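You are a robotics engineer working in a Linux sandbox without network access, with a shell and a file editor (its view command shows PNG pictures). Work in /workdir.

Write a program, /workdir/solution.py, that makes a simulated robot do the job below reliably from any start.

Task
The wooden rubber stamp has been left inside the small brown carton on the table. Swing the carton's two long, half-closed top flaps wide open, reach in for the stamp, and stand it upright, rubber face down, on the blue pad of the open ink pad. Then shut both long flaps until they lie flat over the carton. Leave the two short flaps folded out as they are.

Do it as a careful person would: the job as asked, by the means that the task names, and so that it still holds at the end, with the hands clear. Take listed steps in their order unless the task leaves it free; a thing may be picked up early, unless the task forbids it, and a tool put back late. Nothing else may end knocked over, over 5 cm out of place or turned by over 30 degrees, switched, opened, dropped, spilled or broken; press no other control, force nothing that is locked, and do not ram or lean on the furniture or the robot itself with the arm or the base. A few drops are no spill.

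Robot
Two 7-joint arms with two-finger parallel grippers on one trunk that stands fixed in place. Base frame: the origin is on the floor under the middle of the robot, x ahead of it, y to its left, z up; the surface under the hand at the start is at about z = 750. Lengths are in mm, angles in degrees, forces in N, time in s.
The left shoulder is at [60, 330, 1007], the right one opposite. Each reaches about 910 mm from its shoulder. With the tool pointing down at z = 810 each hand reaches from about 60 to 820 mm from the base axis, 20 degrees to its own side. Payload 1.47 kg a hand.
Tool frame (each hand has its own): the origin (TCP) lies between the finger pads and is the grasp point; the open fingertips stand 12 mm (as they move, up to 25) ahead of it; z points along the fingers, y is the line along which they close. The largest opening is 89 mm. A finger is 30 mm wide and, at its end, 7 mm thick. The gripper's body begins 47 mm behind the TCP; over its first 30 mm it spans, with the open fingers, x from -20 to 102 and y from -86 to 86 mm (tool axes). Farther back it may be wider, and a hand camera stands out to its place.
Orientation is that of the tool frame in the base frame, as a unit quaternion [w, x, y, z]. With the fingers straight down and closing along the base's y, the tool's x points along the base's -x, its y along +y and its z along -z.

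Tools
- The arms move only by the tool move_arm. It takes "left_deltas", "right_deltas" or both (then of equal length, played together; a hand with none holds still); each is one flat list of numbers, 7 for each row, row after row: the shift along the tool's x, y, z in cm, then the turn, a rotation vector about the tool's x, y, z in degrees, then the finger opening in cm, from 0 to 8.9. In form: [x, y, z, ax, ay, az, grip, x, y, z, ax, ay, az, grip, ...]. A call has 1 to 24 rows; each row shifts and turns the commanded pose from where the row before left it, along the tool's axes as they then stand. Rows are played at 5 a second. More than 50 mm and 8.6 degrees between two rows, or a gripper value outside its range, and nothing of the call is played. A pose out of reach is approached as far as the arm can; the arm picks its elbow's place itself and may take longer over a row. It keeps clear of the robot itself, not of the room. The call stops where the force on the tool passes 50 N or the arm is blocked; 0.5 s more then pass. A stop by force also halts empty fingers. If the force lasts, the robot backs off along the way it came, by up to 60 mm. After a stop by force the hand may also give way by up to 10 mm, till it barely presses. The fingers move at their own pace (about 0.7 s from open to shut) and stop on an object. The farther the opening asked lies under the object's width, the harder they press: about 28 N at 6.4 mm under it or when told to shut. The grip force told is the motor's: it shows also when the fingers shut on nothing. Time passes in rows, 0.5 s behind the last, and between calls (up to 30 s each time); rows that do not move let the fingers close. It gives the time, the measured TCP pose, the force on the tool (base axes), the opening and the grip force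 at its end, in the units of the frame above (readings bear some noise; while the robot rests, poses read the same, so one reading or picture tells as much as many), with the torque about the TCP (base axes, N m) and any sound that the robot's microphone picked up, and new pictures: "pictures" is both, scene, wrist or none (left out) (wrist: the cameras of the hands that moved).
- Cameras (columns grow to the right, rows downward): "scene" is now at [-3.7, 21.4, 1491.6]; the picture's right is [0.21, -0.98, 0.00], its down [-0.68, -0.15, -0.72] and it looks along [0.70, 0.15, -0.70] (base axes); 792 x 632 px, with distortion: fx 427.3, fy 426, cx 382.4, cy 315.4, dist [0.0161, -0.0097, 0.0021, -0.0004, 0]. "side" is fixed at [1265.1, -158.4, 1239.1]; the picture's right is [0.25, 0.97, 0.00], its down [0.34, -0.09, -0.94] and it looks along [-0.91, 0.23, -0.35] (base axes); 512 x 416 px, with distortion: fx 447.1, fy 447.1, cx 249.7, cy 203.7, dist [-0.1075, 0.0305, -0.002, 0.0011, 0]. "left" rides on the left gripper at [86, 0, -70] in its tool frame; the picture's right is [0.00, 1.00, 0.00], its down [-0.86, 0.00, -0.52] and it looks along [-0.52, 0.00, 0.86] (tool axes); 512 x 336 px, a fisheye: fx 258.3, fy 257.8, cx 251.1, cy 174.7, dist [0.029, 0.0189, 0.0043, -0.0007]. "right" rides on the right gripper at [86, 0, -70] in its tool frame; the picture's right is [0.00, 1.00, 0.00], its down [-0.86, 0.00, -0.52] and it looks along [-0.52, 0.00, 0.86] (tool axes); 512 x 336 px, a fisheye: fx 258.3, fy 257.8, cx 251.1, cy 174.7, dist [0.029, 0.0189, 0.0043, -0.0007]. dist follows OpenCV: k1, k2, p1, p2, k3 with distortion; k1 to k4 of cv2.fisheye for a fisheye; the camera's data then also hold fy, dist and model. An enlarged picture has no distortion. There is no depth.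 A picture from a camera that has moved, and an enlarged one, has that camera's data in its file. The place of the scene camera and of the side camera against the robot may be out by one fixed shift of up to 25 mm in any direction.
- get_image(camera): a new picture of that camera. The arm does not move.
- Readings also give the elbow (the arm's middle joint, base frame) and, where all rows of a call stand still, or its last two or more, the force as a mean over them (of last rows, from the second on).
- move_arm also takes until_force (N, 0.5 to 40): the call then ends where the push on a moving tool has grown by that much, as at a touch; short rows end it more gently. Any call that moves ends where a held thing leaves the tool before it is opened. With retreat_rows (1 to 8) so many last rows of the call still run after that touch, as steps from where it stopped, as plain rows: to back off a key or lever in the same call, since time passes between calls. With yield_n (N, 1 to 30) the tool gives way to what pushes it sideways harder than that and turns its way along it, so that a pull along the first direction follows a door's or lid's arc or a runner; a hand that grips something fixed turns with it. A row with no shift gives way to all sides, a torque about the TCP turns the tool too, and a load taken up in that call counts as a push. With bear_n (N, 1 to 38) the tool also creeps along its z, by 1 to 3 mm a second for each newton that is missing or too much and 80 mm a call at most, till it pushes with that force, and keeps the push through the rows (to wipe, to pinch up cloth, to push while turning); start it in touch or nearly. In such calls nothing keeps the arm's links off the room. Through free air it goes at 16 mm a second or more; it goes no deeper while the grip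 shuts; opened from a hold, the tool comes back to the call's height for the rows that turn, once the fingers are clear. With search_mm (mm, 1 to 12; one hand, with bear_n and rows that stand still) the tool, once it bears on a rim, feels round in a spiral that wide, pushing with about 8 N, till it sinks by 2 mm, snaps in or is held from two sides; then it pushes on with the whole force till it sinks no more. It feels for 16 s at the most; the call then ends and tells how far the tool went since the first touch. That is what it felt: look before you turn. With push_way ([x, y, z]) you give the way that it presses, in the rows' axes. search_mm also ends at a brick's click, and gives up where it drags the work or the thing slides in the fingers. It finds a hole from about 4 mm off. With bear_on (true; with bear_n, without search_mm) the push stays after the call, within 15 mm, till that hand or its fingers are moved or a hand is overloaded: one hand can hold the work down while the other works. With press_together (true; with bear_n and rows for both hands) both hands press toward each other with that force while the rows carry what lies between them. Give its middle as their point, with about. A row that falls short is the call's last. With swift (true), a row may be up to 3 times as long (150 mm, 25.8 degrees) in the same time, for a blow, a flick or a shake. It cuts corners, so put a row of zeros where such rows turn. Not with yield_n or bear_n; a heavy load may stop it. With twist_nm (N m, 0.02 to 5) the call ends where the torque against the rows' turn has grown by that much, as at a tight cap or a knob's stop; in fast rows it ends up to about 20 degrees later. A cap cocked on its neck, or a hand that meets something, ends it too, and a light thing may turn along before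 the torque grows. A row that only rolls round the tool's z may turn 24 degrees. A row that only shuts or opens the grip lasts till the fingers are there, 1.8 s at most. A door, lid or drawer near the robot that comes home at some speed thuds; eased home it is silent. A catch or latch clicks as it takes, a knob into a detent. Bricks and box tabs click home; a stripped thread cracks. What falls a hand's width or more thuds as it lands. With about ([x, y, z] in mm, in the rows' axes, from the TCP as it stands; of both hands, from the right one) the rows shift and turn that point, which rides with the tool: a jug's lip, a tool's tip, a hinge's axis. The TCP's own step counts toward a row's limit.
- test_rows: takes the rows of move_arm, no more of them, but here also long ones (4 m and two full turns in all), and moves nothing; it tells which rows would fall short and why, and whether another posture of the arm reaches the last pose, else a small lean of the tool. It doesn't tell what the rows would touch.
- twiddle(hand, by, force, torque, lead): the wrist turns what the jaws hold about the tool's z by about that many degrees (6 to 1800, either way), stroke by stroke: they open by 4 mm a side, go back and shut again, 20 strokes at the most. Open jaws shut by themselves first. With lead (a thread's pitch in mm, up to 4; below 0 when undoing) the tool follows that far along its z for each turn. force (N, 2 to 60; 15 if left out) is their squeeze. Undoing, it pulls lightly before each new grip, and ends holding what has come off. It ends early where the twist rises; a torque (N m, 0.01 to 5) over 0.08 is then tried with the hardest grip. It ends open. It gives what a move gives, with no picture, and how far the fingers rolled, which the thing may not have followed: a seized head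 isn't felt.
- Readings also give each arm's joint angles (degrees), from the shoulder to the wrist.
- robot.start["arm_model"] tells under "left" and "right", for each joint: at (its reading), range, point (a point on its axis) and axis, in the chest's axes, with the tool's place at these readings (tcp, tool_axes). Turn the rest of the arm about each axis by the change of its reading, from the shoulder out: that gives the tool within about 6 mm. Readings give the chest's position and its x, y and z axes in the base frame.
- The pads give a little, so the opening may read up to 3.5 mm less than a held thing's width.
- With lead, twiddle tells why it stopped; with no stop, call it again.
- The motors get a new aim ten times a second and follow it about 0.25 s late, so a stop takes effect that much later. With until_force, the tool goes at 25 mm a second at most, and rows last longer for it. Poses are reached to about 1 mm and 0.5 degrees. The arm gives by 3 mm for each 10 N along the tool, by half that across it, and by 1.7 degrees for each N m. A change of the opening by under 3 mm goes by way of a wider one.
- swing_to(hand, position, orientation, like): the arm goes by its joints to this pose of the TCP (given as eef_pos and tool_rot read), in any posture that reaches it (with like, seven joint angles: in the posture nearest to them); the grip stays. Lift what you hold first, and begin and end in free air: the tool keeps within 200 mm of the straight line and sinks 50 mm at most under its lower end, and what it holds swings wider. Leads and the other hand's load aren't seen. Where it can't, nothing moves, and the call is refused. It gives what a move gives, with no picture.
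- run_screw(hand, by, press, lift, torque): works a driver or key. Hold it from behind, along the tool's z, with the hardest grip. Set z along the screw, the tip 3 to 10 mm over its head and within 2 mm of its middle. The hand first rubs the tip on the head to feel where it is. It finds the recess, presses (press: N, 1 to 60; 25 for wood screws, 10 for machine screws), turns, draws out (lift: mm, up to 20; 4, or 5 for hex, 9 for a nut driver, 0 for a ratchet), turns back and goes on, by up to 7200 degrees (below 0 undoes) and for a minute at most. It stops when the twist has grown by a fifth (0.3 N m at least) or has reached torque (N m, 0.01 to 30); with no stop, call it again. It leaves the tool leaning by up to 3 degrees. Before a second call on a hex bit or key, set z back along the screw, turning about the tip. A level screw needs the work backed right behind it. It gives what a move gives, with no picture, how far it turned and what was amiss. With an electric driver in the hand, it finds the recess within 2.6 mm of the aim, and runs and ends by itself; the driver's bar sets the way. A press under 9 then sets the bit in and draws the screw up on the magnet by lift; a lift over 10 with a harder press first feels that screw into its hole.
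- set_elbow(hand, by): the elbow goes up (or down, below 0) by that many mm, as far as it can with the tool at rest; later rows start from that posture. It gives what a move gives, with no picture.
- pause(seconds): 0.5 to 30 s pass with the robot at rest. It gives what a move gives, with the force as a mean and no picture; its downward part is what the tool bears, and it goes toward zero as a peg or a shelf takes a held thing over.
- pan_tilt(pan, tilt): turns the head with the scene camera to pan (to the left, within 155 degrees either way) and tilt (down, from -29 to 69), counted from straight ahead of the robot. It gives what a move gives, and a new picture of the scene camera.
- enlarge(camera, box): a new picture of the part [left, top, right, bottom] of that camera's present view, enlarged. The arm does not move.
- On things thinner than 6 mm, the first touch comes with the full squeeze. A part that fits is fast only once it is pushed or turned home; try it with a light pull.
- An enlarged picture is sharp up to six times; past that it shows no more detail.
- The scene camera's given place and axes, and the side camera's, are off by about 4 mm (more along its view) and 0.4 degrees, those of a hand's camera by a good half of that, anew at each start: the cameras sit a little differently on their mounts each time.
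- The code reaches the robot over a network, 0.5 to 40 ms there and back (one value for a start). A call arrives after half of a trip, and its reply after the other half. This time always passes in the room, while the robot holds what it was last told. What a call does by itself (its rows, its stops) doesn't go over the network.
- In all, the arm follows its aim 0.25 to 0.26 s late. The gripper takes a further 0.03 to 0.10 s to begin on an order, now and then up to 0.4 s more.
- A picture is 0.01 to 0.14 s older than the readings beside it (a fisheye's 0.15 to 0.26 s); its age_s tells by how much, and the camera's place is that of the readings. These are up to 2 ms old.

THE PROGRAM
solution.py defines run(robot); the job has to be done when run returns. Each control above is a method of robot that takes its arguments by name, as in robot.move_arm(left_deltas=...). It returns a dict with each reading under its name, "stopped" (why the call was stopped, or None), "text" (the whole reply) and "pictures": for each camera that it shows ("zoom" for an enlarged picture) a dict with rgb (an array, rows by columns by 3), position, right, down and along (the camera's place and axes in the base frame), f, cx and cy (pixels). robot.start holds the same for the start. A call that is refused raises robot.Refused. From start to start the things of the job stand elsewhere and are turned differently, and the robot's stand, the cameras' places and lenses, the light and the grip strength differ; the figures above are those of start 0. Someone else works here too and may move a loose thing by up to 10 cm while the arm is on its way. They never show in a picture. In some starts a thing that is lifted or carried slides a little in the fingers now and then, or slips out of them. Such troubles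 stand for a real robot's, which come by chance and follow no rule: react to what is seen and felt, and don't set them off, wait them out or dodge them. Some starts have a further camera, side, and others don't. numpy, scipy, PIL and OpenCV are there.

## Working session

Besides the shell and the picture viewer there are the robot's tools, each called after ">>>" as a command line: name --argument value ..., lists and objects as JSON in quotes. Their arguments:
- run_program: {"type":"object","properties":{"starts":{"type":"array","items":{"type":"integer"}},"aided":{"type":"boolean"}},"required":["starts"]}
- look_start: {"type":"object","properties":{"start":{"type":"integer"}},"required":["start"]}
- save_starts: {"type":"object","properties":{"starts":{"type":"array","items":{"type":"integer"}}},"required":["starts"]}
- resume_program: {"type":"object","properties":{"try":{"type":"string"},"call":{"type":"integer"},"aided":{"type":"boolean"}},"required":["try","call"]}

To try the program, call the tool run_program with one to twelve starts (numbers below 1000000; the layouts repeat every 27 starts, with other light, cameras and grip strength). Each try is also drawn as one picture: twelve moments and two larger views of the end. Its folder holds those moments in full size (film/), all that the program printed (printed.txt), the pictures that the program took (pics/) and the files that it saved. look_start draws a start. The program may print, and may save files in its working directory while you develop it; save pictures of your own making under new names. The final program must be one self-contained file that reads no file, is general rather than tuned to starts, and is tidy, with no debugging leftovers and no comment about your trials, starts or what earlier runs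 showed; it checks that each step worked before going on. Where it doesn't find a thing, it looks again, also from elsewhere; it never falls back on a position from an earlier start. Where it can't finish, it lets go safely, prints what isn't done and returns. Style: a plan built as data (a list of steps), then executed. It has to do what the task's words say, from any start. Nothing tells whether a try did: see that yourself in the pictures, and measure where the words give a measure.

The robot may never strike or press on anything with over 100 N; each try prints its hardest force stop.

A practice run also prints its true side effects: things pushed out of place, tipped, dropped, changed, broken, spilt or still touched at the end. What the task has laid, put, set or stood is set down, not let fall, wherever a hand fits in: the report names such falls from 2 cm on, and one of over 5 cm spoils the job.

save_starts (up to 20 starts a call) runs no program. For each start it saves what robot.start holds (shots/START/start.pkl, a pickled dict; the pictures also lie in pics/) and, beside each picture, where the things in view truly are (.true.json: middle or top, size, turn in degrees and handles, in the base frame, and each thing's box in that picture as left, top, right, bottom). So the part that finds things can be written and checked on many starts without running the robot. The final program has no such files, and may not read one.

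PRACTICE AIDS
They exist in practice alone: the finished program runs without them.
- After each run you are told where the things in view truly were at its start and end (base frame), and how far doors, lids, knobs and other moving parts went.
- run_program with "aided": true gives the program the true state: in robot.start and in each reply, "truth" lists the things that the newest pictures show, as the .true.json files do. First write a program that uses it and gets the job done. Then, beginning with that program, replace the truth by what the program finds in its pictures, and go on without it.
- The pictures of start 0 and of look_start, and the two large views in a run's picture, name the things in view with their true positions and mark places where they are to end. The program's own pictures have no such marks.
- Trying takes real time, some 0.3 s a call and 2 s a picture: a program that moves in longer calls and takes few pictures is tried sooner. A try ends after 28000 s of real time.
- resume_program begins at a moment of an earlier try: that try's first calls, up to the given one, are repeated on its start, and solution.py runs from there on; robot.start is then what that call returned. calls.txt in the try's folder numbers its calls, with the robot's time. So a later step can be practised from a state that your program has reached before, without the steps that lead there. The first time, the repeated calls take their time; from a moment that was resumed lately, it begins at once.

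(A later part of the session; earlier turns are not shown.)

>>> run_program --starts '[55594,9686,65671,22798,979954,196758,60603]'

```text
start 55594: the program ran to its end; ended at 214 s after 153 calls; force stops 0; side effects: none; picture: runs/046_start55594/film.png
truly, at the start (base frame, mm): small carton front flap middle [600.0, -99.0, 911.0], turned to 42.0 degrees (shut 0.0, open 170.0); small carton back flap middle [600.0, 19.0, 911.0], turned to 42.0 degrees (shut 0.0, open 170.0); rubber stamp middle [600.0, -40.0, 790.0], turned -90.0 degrees; ink pad top [680.0, 250.0, 764.0], turned -118.0 degrees; small carton left flap middle [435.0, -40.0, 880.0], turned to 170.0 degrees (shut 0.0, open 170.0); small carton middle [600.0, -40.0, 815.0], turned 0.0 degrees; wire nippers middle [370.0, 285.0, 754.0], turned -94.0 degrees; blue nipper grip middle [403.0, 280.0, 754.0], turned to 22.0 degrees (shut 22.0, open 0.0); wire offcut middle [338.0, 345.0, 754.0], turned -80.0 degrees; notebook middle [403.0, 507.0, 903.0], turned -87.0 degrees; notebook middle [406.0, 511.0, 909.0], turned -86.0 degrees; top blue notebook cover middle [406.0, 513.0, 912.0], turned to -0.0 degrees (shut 0.0, open 178.0); notebook middle [401.0, 500.0, 890.0], turned -86.0 degrees; notebook middle [398.0, 505.0, 896.0], turned -86.0 degrees; notebook middle [401.0, 498.0, 883.0], turned -85.0 degrees; notebook middle [402.0, 495.0, 877.0], turned -85.0 degrees
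truly, at the end (base frame, mm): small carton front flap middle [600.0, -85.0, 882.0], turned to -0.0 degrees (shut 0.0, open 170.0); small carton back flap middle [600.0, 7.0, 882.0], turned to -0.0 degrees (shut 0.0, open 170.0); rubber stamp middle [680.0, 253.0, 800.0], turned -118.0 degrees; ink pad top [680.0, 250.0, 764.0], turned -118.0 degrees; small carton left flap middle [435.0, -38.0, 880.0], turned to 170.0 degrees (shut 0.0, open 170.0); ink pad middle [712.0, 233.0, 758.0], turned -118.0 degrees; small carton middle [600.0, -39.0, 815.0], turned 0.0 degrees; duster middle [768.0, 403.0, 754.0]; small carton right flap middle [765.0, -39.0, 880.0], turned to 170.0 degrees (shut 0.0, open 170.0); notebook middle [406.0, 511.0, 909.0], turned -86.0 degrees; top blue notebook cover middle [406.0, 513.0, 912.0], turned to -0.0 degrees (shut 0.0, open 178.0); notebook middle [403.0, 507.0, 903.0], turned -87.0 degrees; wire nippers middle [657.0, -305.0, 754.0], turned 180.0 degrees; notebook middle [401.0, 500.0, 890.0], turned -86.0 degrees; notebook middle [401.0, 498.0, 883.0], turned -85.0 degrees; notebook middle [402.0, 495.0, 877.0], turned -85.0 degrees
truly, parts that move: small carton front flap turns from 0 (shut) to 170 (open) degrees: 42 at the start, -0 to 166.7 on the way, -0 at the end; small carton back flap turns from 0 (shut) to 170 (open) degrees: 42 at the start, -0 to 166 on the way, -0 at the end; small carton left flap turns from 0 (shut) to 170 (open) degrees: 170 at the start, 170 to 170 on the way, 170 at the end; blue nipper grip turns from 22 (shut) to 0 (open) degrees: 22 at the start, 22 to 22 on the way, 22 at the end; top blue notebook cover turns from 0 (shut) to 178 (open) degrees: -0 at the start, -0 to -0 on the way,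 -0 at the end; small carton right flap turns from 0 (shut) to 170 (open) degrees: 170 at the start, 170 to 170 on the way, 170 at the end; red nipper grip turns from 22 (shut) to 0 (open) degrees: 22 at the start, 22 to 22 on the way, 22 at the end; top pink notebook cover turns from 0 (shut) to 178 (open) degrees: -0 at the start, -0 to -0 on the way, -0 at the end
Done.

start 9686: the program ran to its end; ended at 226 s after 154 calls; force stops 0; side effects: none; picture: runs/046_start9686/film.png
truly, at the start (base frame, mm): small carton front flap middle [600.0, -199.0, 911.0], turned to 42.0 degrees (shut 0.0, open 170.0); small carton back flap middle [600.0, -81.0, 911.0], turned to 42.0 degrees (shut 0.0, open 170.0); rubber stamp middle [600.0, -140.0, 790.0], turned -90.0 degrees; ink pad top [773.0, 171.0, 764.0], turned 149.0 degrees; small carton left flap middle [435.0, -140.0, 880.0], turned to 170.0 degrees (shut 0.0, open 170.0); wire nippers middle [370.0, 185.0, 754.0], turned -94.0 degrees; blue nipper grip middle [404.0, 180.0, 754.0], turned to 22.0 degrees (shut 22.0, open 0.0); top blue notebook cover middle [406.0, 413.0, 912.0], turned to -0.0 degrees (shut 0.0, open 178.0); notebook middle [406.0, 411.0, 909.0], turned -86.0 degrees; notebook middle [403.0, 407.0, 903.0], turned -87.0 degrees; notebook middle [398.0, 405.0, 896.0], turned -86.0 degrees; notebook middle [401.0, 400.0, 890.0], turned -86.0 degrees; notebook middle [401.0, 398.0, 883.0], turned -85.0 degrees; notebook middle [402.0, 395.0, 877.0], turned -85.0 degrees; notebook middle [403.0, 394.0, 870.0], turned -86.0 degrees; notebook middle [401.0, 390.0, 864.0], turned -86.0 degrees
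truly, at the end (base frame, mm): small carton front flap middle [600.0, -187.0, 882.0], turned to -0.0 degrees (shut 0.0, open 170.0); small carton back flap middle [600.0, -95.0, 882.0], turned to -0.0 degrees (shut 0.0, open 170.0); rubber stamp middle [773.0, 169.0, 800.0], turned -31.0 degrees; ink pad top [774.0, 171.0, 764.0], turned 149.0 degrees; small carton left flap middle [435.0, -141.0, 880.0], turned to 170.0 degrees (shut 0.0, open 170.0); ink pad middle [756.0, 140.0, 758.0], turned 149.0 degrees; duster middle [768.0, 303.0, 754.0]; small carton middle [600.0, -141.0, 815.0], turned 0.0 degrees; small carton right flap middle [765.0, -141.0, 880.0], turned to 170.0 degrees (shut 0.0, open 170.0); notebook middle [674.0, 523.0, 948.0], turned -93.0 degrees; top purple notebook cover middle [674.0, 525.0, 951.0], turned to -0.0 degrees (shut 0.0, open 178.0); notebook middle [675.0, 524.0, 935.0], turned -91.0 degrees; wire nippers middle [657.0, -405.0, 754.0], turned 180.0 degrees; notebook middle [677.0, 523.0, 922.0], turned -93.0 degrees; notebook middle [673.0, 520.0, 909.0], turned -91.0 degrees; notebook middle [674.0, 533.0, 942.0], turned 87.0 degrees
truly, parts that move: small carton front flap turns from 0 (shut) to 170 (open) degrees: 42 at the start, -0 to 166.1 on the way, -0 at the end; small carton back flap turns from 0 (shut) to 170 (open) degrees: 42 at the start, -0 to 167 on the way, -0 at the end; small carton left flap turns from 0 (shut) to 170 (open) degrees: 170 at the start, 170 to 170 on the way, 170 at the end; blue nipper grip turns from 22 (shut) to 0 (open) degrees: 22 at the start, 22 to 22 on the way, 22 at the end; top blue notebook cover turns from 0 (shut) to 178 (open) degrees: -0 at the start, -0 to -0 on the way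, -0 at the end; small carton right flap turns from 0 (shut) to 170 (open) degrees: 170 at the start, 170 to 170 on the way, 170 at the end; red nipper grip turns from 22 (shut) to 0 (open) degrees: 22 at the start, 22 to 22 on the way, 22 at the end; top pink notebook cover turns from 0 (shut) to 178 (open) degrees: -0 at the start, -0 to -0 on the way, -0 at the end
Done.

start 65671: the program ran to its end; ended at 216 s after 154 calls; force stops 0; side effects: none; picture: runs/046_start65671/film.png
truly, at the start (base frame, mm): small carton front flap middle [650.0, -149.0, 911.0], turned to 42.0 degrees (shut 0.0, open 170.0); small carton back flap middle [650.0, -31.0, 911.0], turned to 42.0 degrees (shut 0.0, open 170.0); rubber stamp middle [650.0, -90.0, 790.0], turned -90.0 degrees; ink pad top [602.0, 154.0, 764.0], turned 73.0 degrees; small carton left flap middle [485.0, -90.0, 880.0], turned to 170.0 degrees (shut 0.0, open 170.0); wire nippers middle [420.0, 235.0, 754.0], turned -94.0 degrees; blue nipper grip middle [454.0, 230.0, 754.0], turned to 22.0 degrees (shut 22.0, open 0.0); ink pad middle [567.0, 165.0, 758.0], turned 73.0 degrees; notebook middle [453.0, 457.0, 903.0], turned -87.0 degrees; notebook middle [456.0, 461.0, 909.0], turned -86.0 degrees; top blue notebook cover middle [456.0, 463.0, 912.0], turned to -0.0 degrees (shut 0.0, open 178.0); notebook middle [451.0, 450.0, 890.0], turned -86.0 degrees; notebook middle [448.0, 455.0, 896.0], turned -86.0 degrees; notebook middle [451.0, 448.0, 883.0], turned -85.0 degrees; notebook middle [452.0, 445.0, 877.0], turned -85.0 degrees
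truly, at the end (base frame, mm): small carton front flap middle [649.0, -139.0, 882.0], turned to -0.0 degrees (shut 0.0, open 170.0); small carton back flap middle [649.0, -47.0, 882.0], turned to -0.0 degrees (shut 0.0, open 170.0); rubber stamp middle [603.0, 150.0, 800.0], turned -116.0 degrees; ink pad top [602.0, 154.0, 764.0], turned 73.0 degrees; small carton left flap middle [484.0, -93.0, 880.0], turned to 170.0 degrees (shut 0.0, open 170.0); ink pad middle [567.0, 165.0, 758.0], turned 73.0 degrees; blue nipper grip middle [454.0, 230.0, 754.0], turned to 22.0 degrees (shut 22.0, open 0.0); wire nippers middle [420.0, 235.0, 754.0], turned -94.0 degrees; small carton middle [649.0, -93.0, 815.0], turned 0.0 degrees; notebook middle [456.0, 461.0, 909.0], turned -86.0 degrees; notebook middle [453.0, 457.0, 903.0], turned -87.0 degrees; top blue notebook cover middle [456.0, 463.0, 912.0], turned to -0.0 degrees (shut 0.0, open 178.0); notebook middle [451.0, 450.0, 890.0], turned -86.0 degrees; notebook middle [452.0, 445.0, 877.0], turned -85.0 degrees; notebook middle [451.0, 448.0, 883.0], turned -85.0 degrees; notebook middle [448.0, 455.0, 896.0], turned -86.0 degrees
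truly, parts that move: small carton front flap turns from 0 (shut) to 170 (open) degrees: 42 at the start, -0 to 167.2 on the way, -0 at the end; small carton back flap turns from 0 (shut) to 170 (open) degrees: 42 at the start, -0 to 164.4 on the way, -0 at the end; small carton left flap turns from 0 (shut) to 170 (open) degrees: 170 at the start, 170 to 170 on the way, 170 at the end; blue nipper grip turns from 22 (shut) to 0 (open) degrees: 22 at the start, 22 to 22 on the way, 22 at the end; top blue notebook cover turns from 0 (shut) to 178 (open) degrees: -0 at the start, -0 to -0 on the way, -0 at the end; small carton right flap turns from 0 (shut) to 170 (open) degrees: 170 at the start, 170 to 170 on the way, 170 at the end; red nipper grip turns from 22 (shut) to 0 (open) degrees: 22 at the start, 22 to 22 on the way, 22 at the end; top pink notebook cover turns from 0 (shut) to 178 (open) degrees: -0 at the start, -0 to -0 on the way, -0 at the end
Done.

start 22798: the program ran to its end; ended at 224 s after 158 calls; force stops 0; side effects: none; picture: runs/046_start22798/film.png
truly, at the start (base frame, mm): small carton front flap middle [500.0, -99.0, 911.0], turned to 42.0 degrees (shut 0.0, open 170.0); small carton back flap middle [500.0, 19.0, 911.0], turned to 42.0 degrees (shut 0.0, open 170.0); rubber stamp middle [500.0, -40.0, 790.0], turned -90.0 degrees; ink pad top [741.0, 229.0, 764.0], turned 126.0 degrees; small carton left flap middle [335.0, -40.0, 880.0], turned to 170.0 degrees (shut 0.0, open 170.0); small carton middle [500.0, -40.0, 815.0], turned 0.0 degrees; blue nipper grip middle [304.0, 280.0, 754.0], turned to 22.0 degrees (shut 22.0, open 0.0); wire nippers middle [270.0, 285.0, 754.0], turned -94.0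 degrees; top blue notebook cover middle [306.0, 513.0, 912.0], turned to -0.0 degrees (shut 0.0, open 178.0); notebook middle [306.0, 511.0, 909.0], turned -86.0 degrees; notebook middle [303.0, 507.0, 903.0], turned -87.0 degrees; small carton right flap middle [665.0, -40.0, 880.0], turned to 170.0 degrees (shut 0.0, open 170.0); notebook middle [301.0, 500.0, 890.0], turned -86.0 degrees; notebook middle [298.0, 505.0, 896.0], turned -86.0 degrees; notebook middle [301.0, 498.0, 883.0], turned -85.0 degrees; notebook middle [302.0, 495.0, 877.0], turned -85.0 degrees
truly, at the end (base frame, mm): small carton front flap middle [499.0, -85.0, 882.0], turned to -0.0 degrees (shut 0.0, open 170.0); small carton back flap middle [499.0, 7.0, 882.0], turned to -0.0 degrees (shut 0.0, open 170.0); rubber stamp middle [741.0, 231.0, 800.0], turned -55.0 degrees; ink pad top [742.0, 229.0, 764.0], turned 126.0 degrees; small carton left flap middle [335.0, -39.0, 880.0], turned to 170.0 degrees (shut 0.0, open 170.0); ink pad middle [713.0, 208.0, 758.0], turned 126.0 degrees; small carton right flap middle [664.0, -39.0, 880.0], turned to 170.0 degrees (shut 0.0, open 170.0); duster middle [668.0, 403.0, 754.0]; small carton middle [499.0, -39.0, 815.0], turned 0.0 degrees; wire nippers middle [557.0, -305.0, 754.0], turned 180.0 degrees; scrap tub middle [940.0, 100.0, 779.0], turned -90.0 degrees; red nipper grip middle [554.0, -339.0, 754.0], turned to 22.0 degrees (shut 22.0, open 0.0); paper sheet middle [900.0, 430.0, 750.0]; notebook middle [574.0, 623.0, 948.0], turned -93.0 degrees; top purple notebook cover middle [574.0, 625.0, 951.0], turned to -0.0 degrees (shut 0.0, open 178.0); top pink notebook cover middle [575.0, -439.0, 783.0], turned to -0.0 degrees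 (shut 0.0, open 178.0)
truly, parts that move: small carton front flap turns from 0 (shut) to 170 (open) degrees: 42 at the start, -0 to 165.8 on the way, -0 at the end; small carton back flap turns from 0 (shut) to 170 (open) degrees: 42 at the start, -0 to 166.1 on the way, -0 at the end; small carton left flap turns from 0 (shut) to 170 (open) degrees: 170 at the start, 170 to 170 on the way, 170 at the end; blue nipper grip turns from 22 (shut) to 0 (open) degrees: 22 at the start, 22 to 22 on the way, 22 at the end; top blue notebook cover turns from 0 (shut) to 178 (open) degrees: -0 at the start, -0 to -0 on the way, -0 at the end; small carton right flap turns from 0 (shut) to 170 (open) degrees: 170 at the start, 170 to 170 on the way, 170 at the end; top purple notebook cover turns from 0 (shut) to 178 (open) degrees: -0 at the start, -0 to -0 on the way, -0 at the end; red nipper grip turns from 22 (shut) to 0 (open) degrees: 22 at the start, 22 to 22 on the way, 22 at the end
Done.

start 979954: the program ran to its end; ended at 292 s after 176 calls; force stops 0; side effects: none; picture: runs/046_start979954/film.png
truly, at the start (base frame, mm): small carton front flap middle [650.0, -149.0, 911.0], turned to 42.0 degrees (shut 0.0, open 170.0); small carton back flap middle [650.0, -31.0, 911.0], turned to 42.0 degrees (shut 0.0, open 170.0); rubber stamp middle [650.0, -90.0, 790.0], turned -90.0 degrees; ink pad top [585.0, 77.0, 764.0], turned -19.0 degrees; small carton left flap middle [485.0, -90.0, 880.0], turned to 170.0 degrees (shut 0.0, open 170.0); small carton middle [650.0, -90.0, 815.0], turned 0.0 degrees
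truly, at the end (base frame, mm): small carton front flap middle [650.0, -136.0, 882.0], turned to -0.0 degrees (shut 0.0, open 170.0); small carton back flap middle [651.0, -44.0, 882.0], turned to -0.0 degrees (shut 0.0, open 170.0); rubber stamp middle [586.0, 72.0, 800.0], turned -18.0 degrees; ink pad top [586.0, 76.0, 764.0], turned -19.0 degrees; small carton left flap middle [486.0, -89.0, 880.0], turned to 170.0 degrees (shut 0.0, open 170.0); ink pad middle [597.0, 111.0, 758.0], turned -19.0 degrees; small carton middle [650.0, -90.0, 815.0], turned 0.0 degrees; blue nipper grip middle [454.0, 230.0, 754.0], turned to 22.0 degrees (shut 22.0, open 0.0); wire nippers middle [420.0, 235.0, 754.0], turned -94.0 degrees; small carton right flap middle [815.0, -90.0, 880.0], turned to 170.0 degrees (shut 0.0, open 170.0); wire nippers middle [707.0, -355.0, 754.0], turned 180.0 degrees; red nipper grip middle [704.0, -389.0, 754.0], turned to 22.0 degrees (shut 22.0, open 0.0); notebook middle [451.0, 450.0, 890.0], turned -86.0 degrees; notebook middle [452.0, 445.0, 877.0], turned -85.0 degrees; notebook middle [453.0, 457.0, 903.0], turned -87.0 degrees; notebook middle [456.0, 461.0, 909.0], turned -86.0 degrees
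truly, parts that move: small carton front flap turns from 0 (shut) to 170 (open) degrees: 42 at the start, -0 to 165.7 on the way, -0 at the end; small carton back flap turns from 0 (shut) to 170 (open) degrees: 42 at the start, -0 to 166.7 on the way, -0 at the end; small carton left flap turns from 0 (shut) to 170 (open) degrees: 170 at the start, 170 to 170 on the way, 170 at the end; top blue notebook cover turns from 0 (shut) to 178 (open) degrees: -0 at the start, -0 to -0 on the way, -0 at the end; small carton right flap turns from 0 (shut) to 170 (open) degrees: 170 at the start, 170 to 170 on the way, 170 at the end; blue nipper grip turns from 22 (shut) to 0 (open) degrees: 22 at the start, 22 to 22 on the way, 22 at the end; red nipper grip turns from 22 (shut) to 0 (open) degrees: 22 at the start, 22 to 22 on the way, 22 at the end; top pink notebook cover turns from 0 (shut) to 178 (open) degrees: -0 at the start, -0 to -0 on the way, -0 at the end
Done.

start 196758: the program ran to its end; ended at 597 s after 321 calls; force stops 0; side effects: none; picture: runs/046_start196758/film.png
truly, at the start (base frame, mm): small carton front flap middle [600.0, -99.0, 911.0], turned to 42.0 degrees (shut 0.0, open 170.0); small carton back flap middle [600.0, 19.0, 911.0], turned to 42.0 degrees (shut 0.0, open 170.0); rubber stamp middle [600.0, -40.0, 790.0], turned -90.0 degrees; ink pad top [742.0, 135.0, 764.0], turned 62.0 degrees; small carton left flap middle [435.0, -40.0, 880.0], turned to 170.0 degrees (shut 0.0, open 170.0); wire nippers middle [370.0, 285.0, 754.0], turned -94.0 degrees; blue nipper grip middle [404.0, 280.0, 754.0], turned to 22.0 degrees (shut 22.0, open 0.0); small carton middle [600.0, -40.0, 815.0], turned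 0.0 degrees
truly, at the end (base frame, mm): small carton front flap middle [599.0, -86.0, 882.0], turned to -0.0 degrees (shut 0.0, open 170.0); small carton back flap middle [600.0, 6.0, 882.0], turned to -0.0 degrees (shut 0.0, open 170.0); rubber stamp middle [743.0, 140.0, 800.0], turned 43.0 degrees; ink pad top [742.0, 135.0, 764.0], turned 62.0 degrees; small carton right flap middle [764.0, -40.0, 880.0], turned to 170.0 degrees (shut 0.0, open 170.0); small carton left flap middle [435.0, -39.0, 880.0], turned to 170.0 degrees (shut 0.0, open 170.0); ink pad middle [710.0, 152.0, 758.0], turned 62.0 degrees; small carton middle [599.0, -40.0, 815.0], turned 0.0 degrees; wire nippers middle [657.0, -305.0, 754.0], turned 180.0 degrees; red nipper grip middle [654.0, -339.0, 754.0], turned to 22.0 degrees (shut 22.0, open 0.0); duster middle [768.0, 403.0, 754.0]; top pink notebook cover middle [675.0, -439.0, 783.0], turned to -0.0 degrees (shut 0.0, open 178.0); notebook middle [665.0, -441.0, 780.0], turned -90.0 degrees; scrap tub middle [1040.0, 100.0, 779.0], turned -90.0 degrees; notebook middle [666.0, -443.0, 773.0], turned -89.0 degrees; notebook middle [666.0, -442.0, 766.0], turned -90.0 degrees
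truly, parts that move: small carton front flap turns from 0 (shut) to 170 (open) degrees: 42 at the start, -0 to 166.7 on the way, -0 at the end; small carton back flap turns from 0 (shut) to 170 (open) degrees: 42 at the start, -0 to 165.6 on the way, -0 at the end; small carton left flap turns from 0 (shut) to 170 (open) degrees: 170 at the start, 170 to 170 on the way, 170 at the end; blue nipper grip turns from 22 (shut) to 0 (open) degrees: 22 at the start, 22 to 22 on the way, 22 at the end; top blue notebook cover turns from 0 (shut) to 178 (open) degrees: -0 at the start, -0 to -0 on the way, -0 at the end; small carton right flap turns from 0 (shut) to 170 (open) degrees: 170 at the start, 170 to 170 on the way, 170 at the end; red nipper grip turns from 22 (shut) to 0 (open) degrees: 22 at the start, 22 to 22 on the way, 22 at the end; top pink notebook cover turns from 0 (shut) to 178 (open) degrees: -0 at the start, -0 to -0 on the way, -0 at the end
stand the stamp on the ink pad: stopped in row 3 (left hand): the held thing left the tool; the commanded pose is now the measured one
stand the stamp on the ink pad: the left forearm has no room there
stand the stamp on the ink pad: the stamp isn't seen where it was
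stand the stamp on the ink pad: the stamp has slipped out
Done.

start 60603: the program ran to its end; ended at 385 s after 230 calls; force stops 0; side effects: none; picture: runs/046_start60603/film.png
truly, at the start (base frame, mm): small carton front flap middle [650.0, -149.0, 911.0], turned to 42.0 degrees (shut 0.0, open 170.0); small carton back flap middle [650.0, -31.0, 911.0], turned to 42.0 degrees (shut 0.0, open 170.0); rubber stamp middle [650.0, -90.0, 790.0], turned -90.0 degrees; ink pad top [633.0, 96.0, 764.0], turned -85.0 degrees; small carton left flap middle [485.0, -90.0, 880.0], turned to 170.0 degrees (shut 0.0, open 170.0); wire nippers middle [420.0, 235.0, 754.0], turned -94.0 degrees; top blue notebook cover middle [456.0, 463.0, 912.0], turned to -0.0 degrees (shut 0.0, open 178.0); notebook middle [456.0, 461.0, 909.0], turned -86.0 degrees; notebook middle [453.0, 457.0, 903.0], turned -87.0 degrees; blue nipper grip middle [454.0, 230.0, 754.0], turned to 22.0 degrees (shut 22.0, open 0.0); notebook middle [448.0, 455.0, 896.0], turned -86.0 degrees; notebook middle [451.0, 450.0, 890.0], turned -86.0 degrees; notebook middle [451.0, 448.0, 883.0], turned -85.0 degrees
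truly, at the end (base frame, mm): small carton front flap middle [651.0, -135.0, 882.0], turned to -0.0 degrees (shut 0.0, open 170.0); small carton back flap middle [650.0, -43.0, 882.0], turned to -0.0 degrees (shut 0.0, open 170.0); rubber stamp middle [631.0, 93.0, 800.0], turned 97.0 degrees; ink pad top [634.0, 95.0, 764.0], turned -85.0 degrees; small carton left flap middle [486.0, -89.0, 880.0], turned to 170.0 degrees (shut 0.0, open 170.0); ink pad middle [670.0, 99.0, 758.0], turned -85.0 degrees; small carton middle [651.0, -89.0, 815.0], turned 0.0 degrees; small carton right flap middle [815.0, -88.0, 880.0], turned to 170.0 degrees (shut 0.0, open 170.0); blue nipper grip middle [452.0, 231.0, 754.0], turned to 22.0 degrees (shut 22.0, open 0.0); wire nippers middle [418.0, 236.0, 754.0], turned -93.0 degrees; wire nippers middle [707.0, -355.0, 754.0], turned 180.0 degrees; red nipper grip middle [704.0, -389.0, 754.0], turned to 22.0 degrees (shut 22.0, open 0.0); notebook middle [456.0, 461.0, 909.0], turned -86.0 degrees; notebook middle [451.0, 450.0, 890.0], turned -86.0 degrees; notebook middle [453.0, 457.0, 903.0], turned -87.0 degrees; top blue notebook cover middle [456.0, 463.0, 912.0], turned to -0.0 degrees (shut 0.0, open 178.0)
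truly, parts that move: small carton front flap turns from 0 (shut) to 170 (open) degrees: 42 at the start, -0 to 166.6 on the way, -0 at the end; small carton back flap turns from 0 (shut) to 170 (open) degrees: 42 at the start, -0 to 165.8 on the way, -0 at the end; small carton left flap turns from 0 (shut) to 170 (open) degrees: 170 at the start, 170 to 170 on the way, 170 at the end; top blue notebook cover turns from 0 (shut) to 178 (open) degrees: -0 at the start, -0 to -0 on the way, -0 at the end; blue nipper grip turns from 22 (shut) to 0 (open) degrees: 22 at the start, 22 to 22 on the way, 22 at the end; small carton right flap turns from 0 (shut) to 170 (open) degrees: 170 at the start, 170 to 170 on the way, 170 at the end; red nipper grip turns from 22 (shut) to 0 (open) degrees: 22 at the start, 22 to 22 on the way, 22 at the end; top pink notebook cover turns from 0 (shut) to 178 (open) degrees: -0 at the start, -0 to -0 on the way, -0 at the end
stand the stamp on the ink pad: stopped in row 7 (left hand): the held thing left the tool; the commanded pose is now the measured one
Done.
```

View /workdir/runs/046_start196758/film.png

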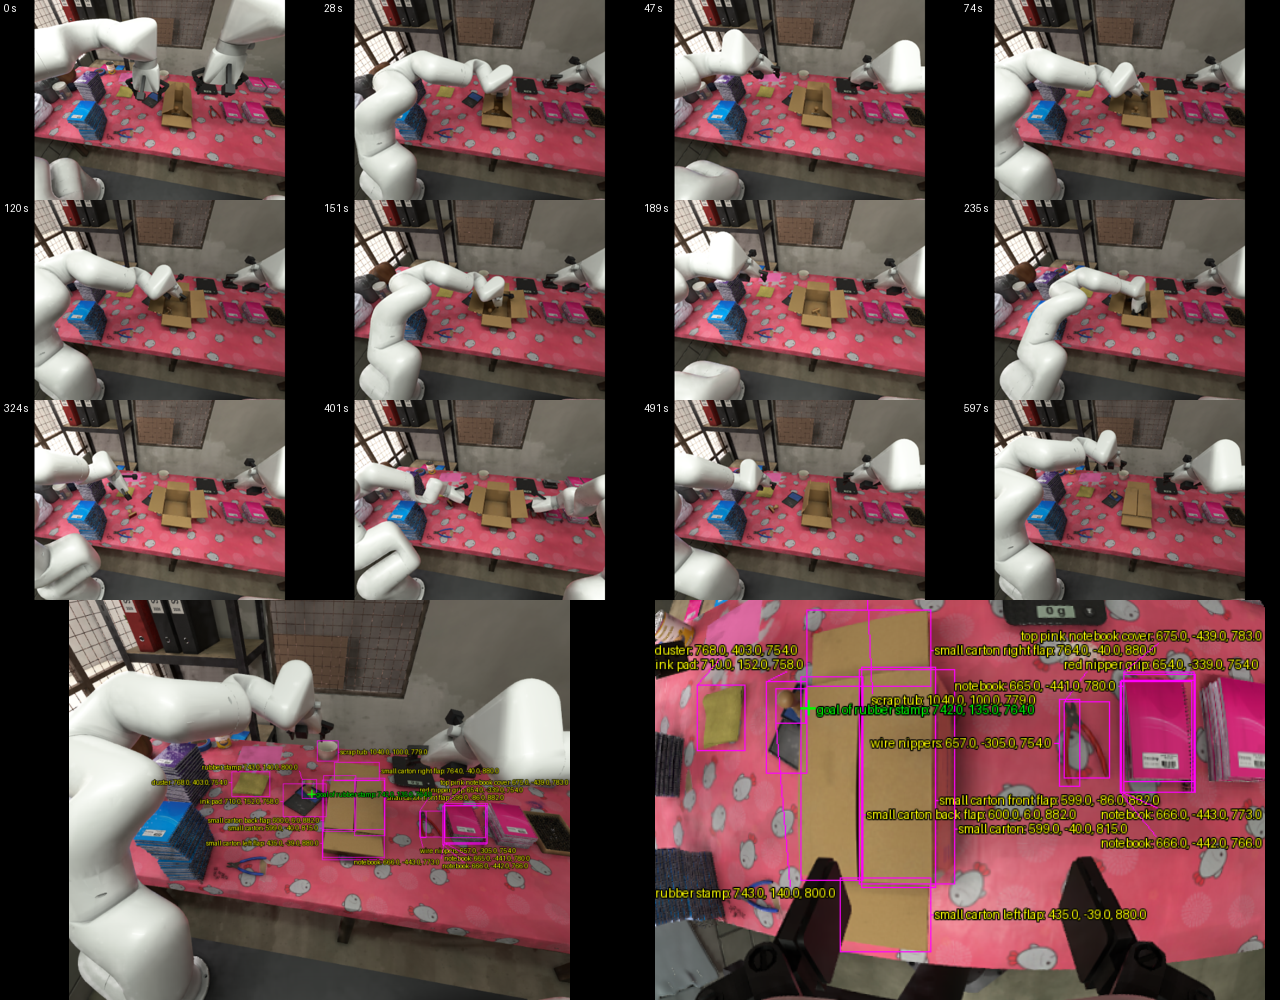

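```bash
cd /workdir; md5sum solution.py
```

```text
e31bac4d787dd5943669d173f5861ece  solution.py
```

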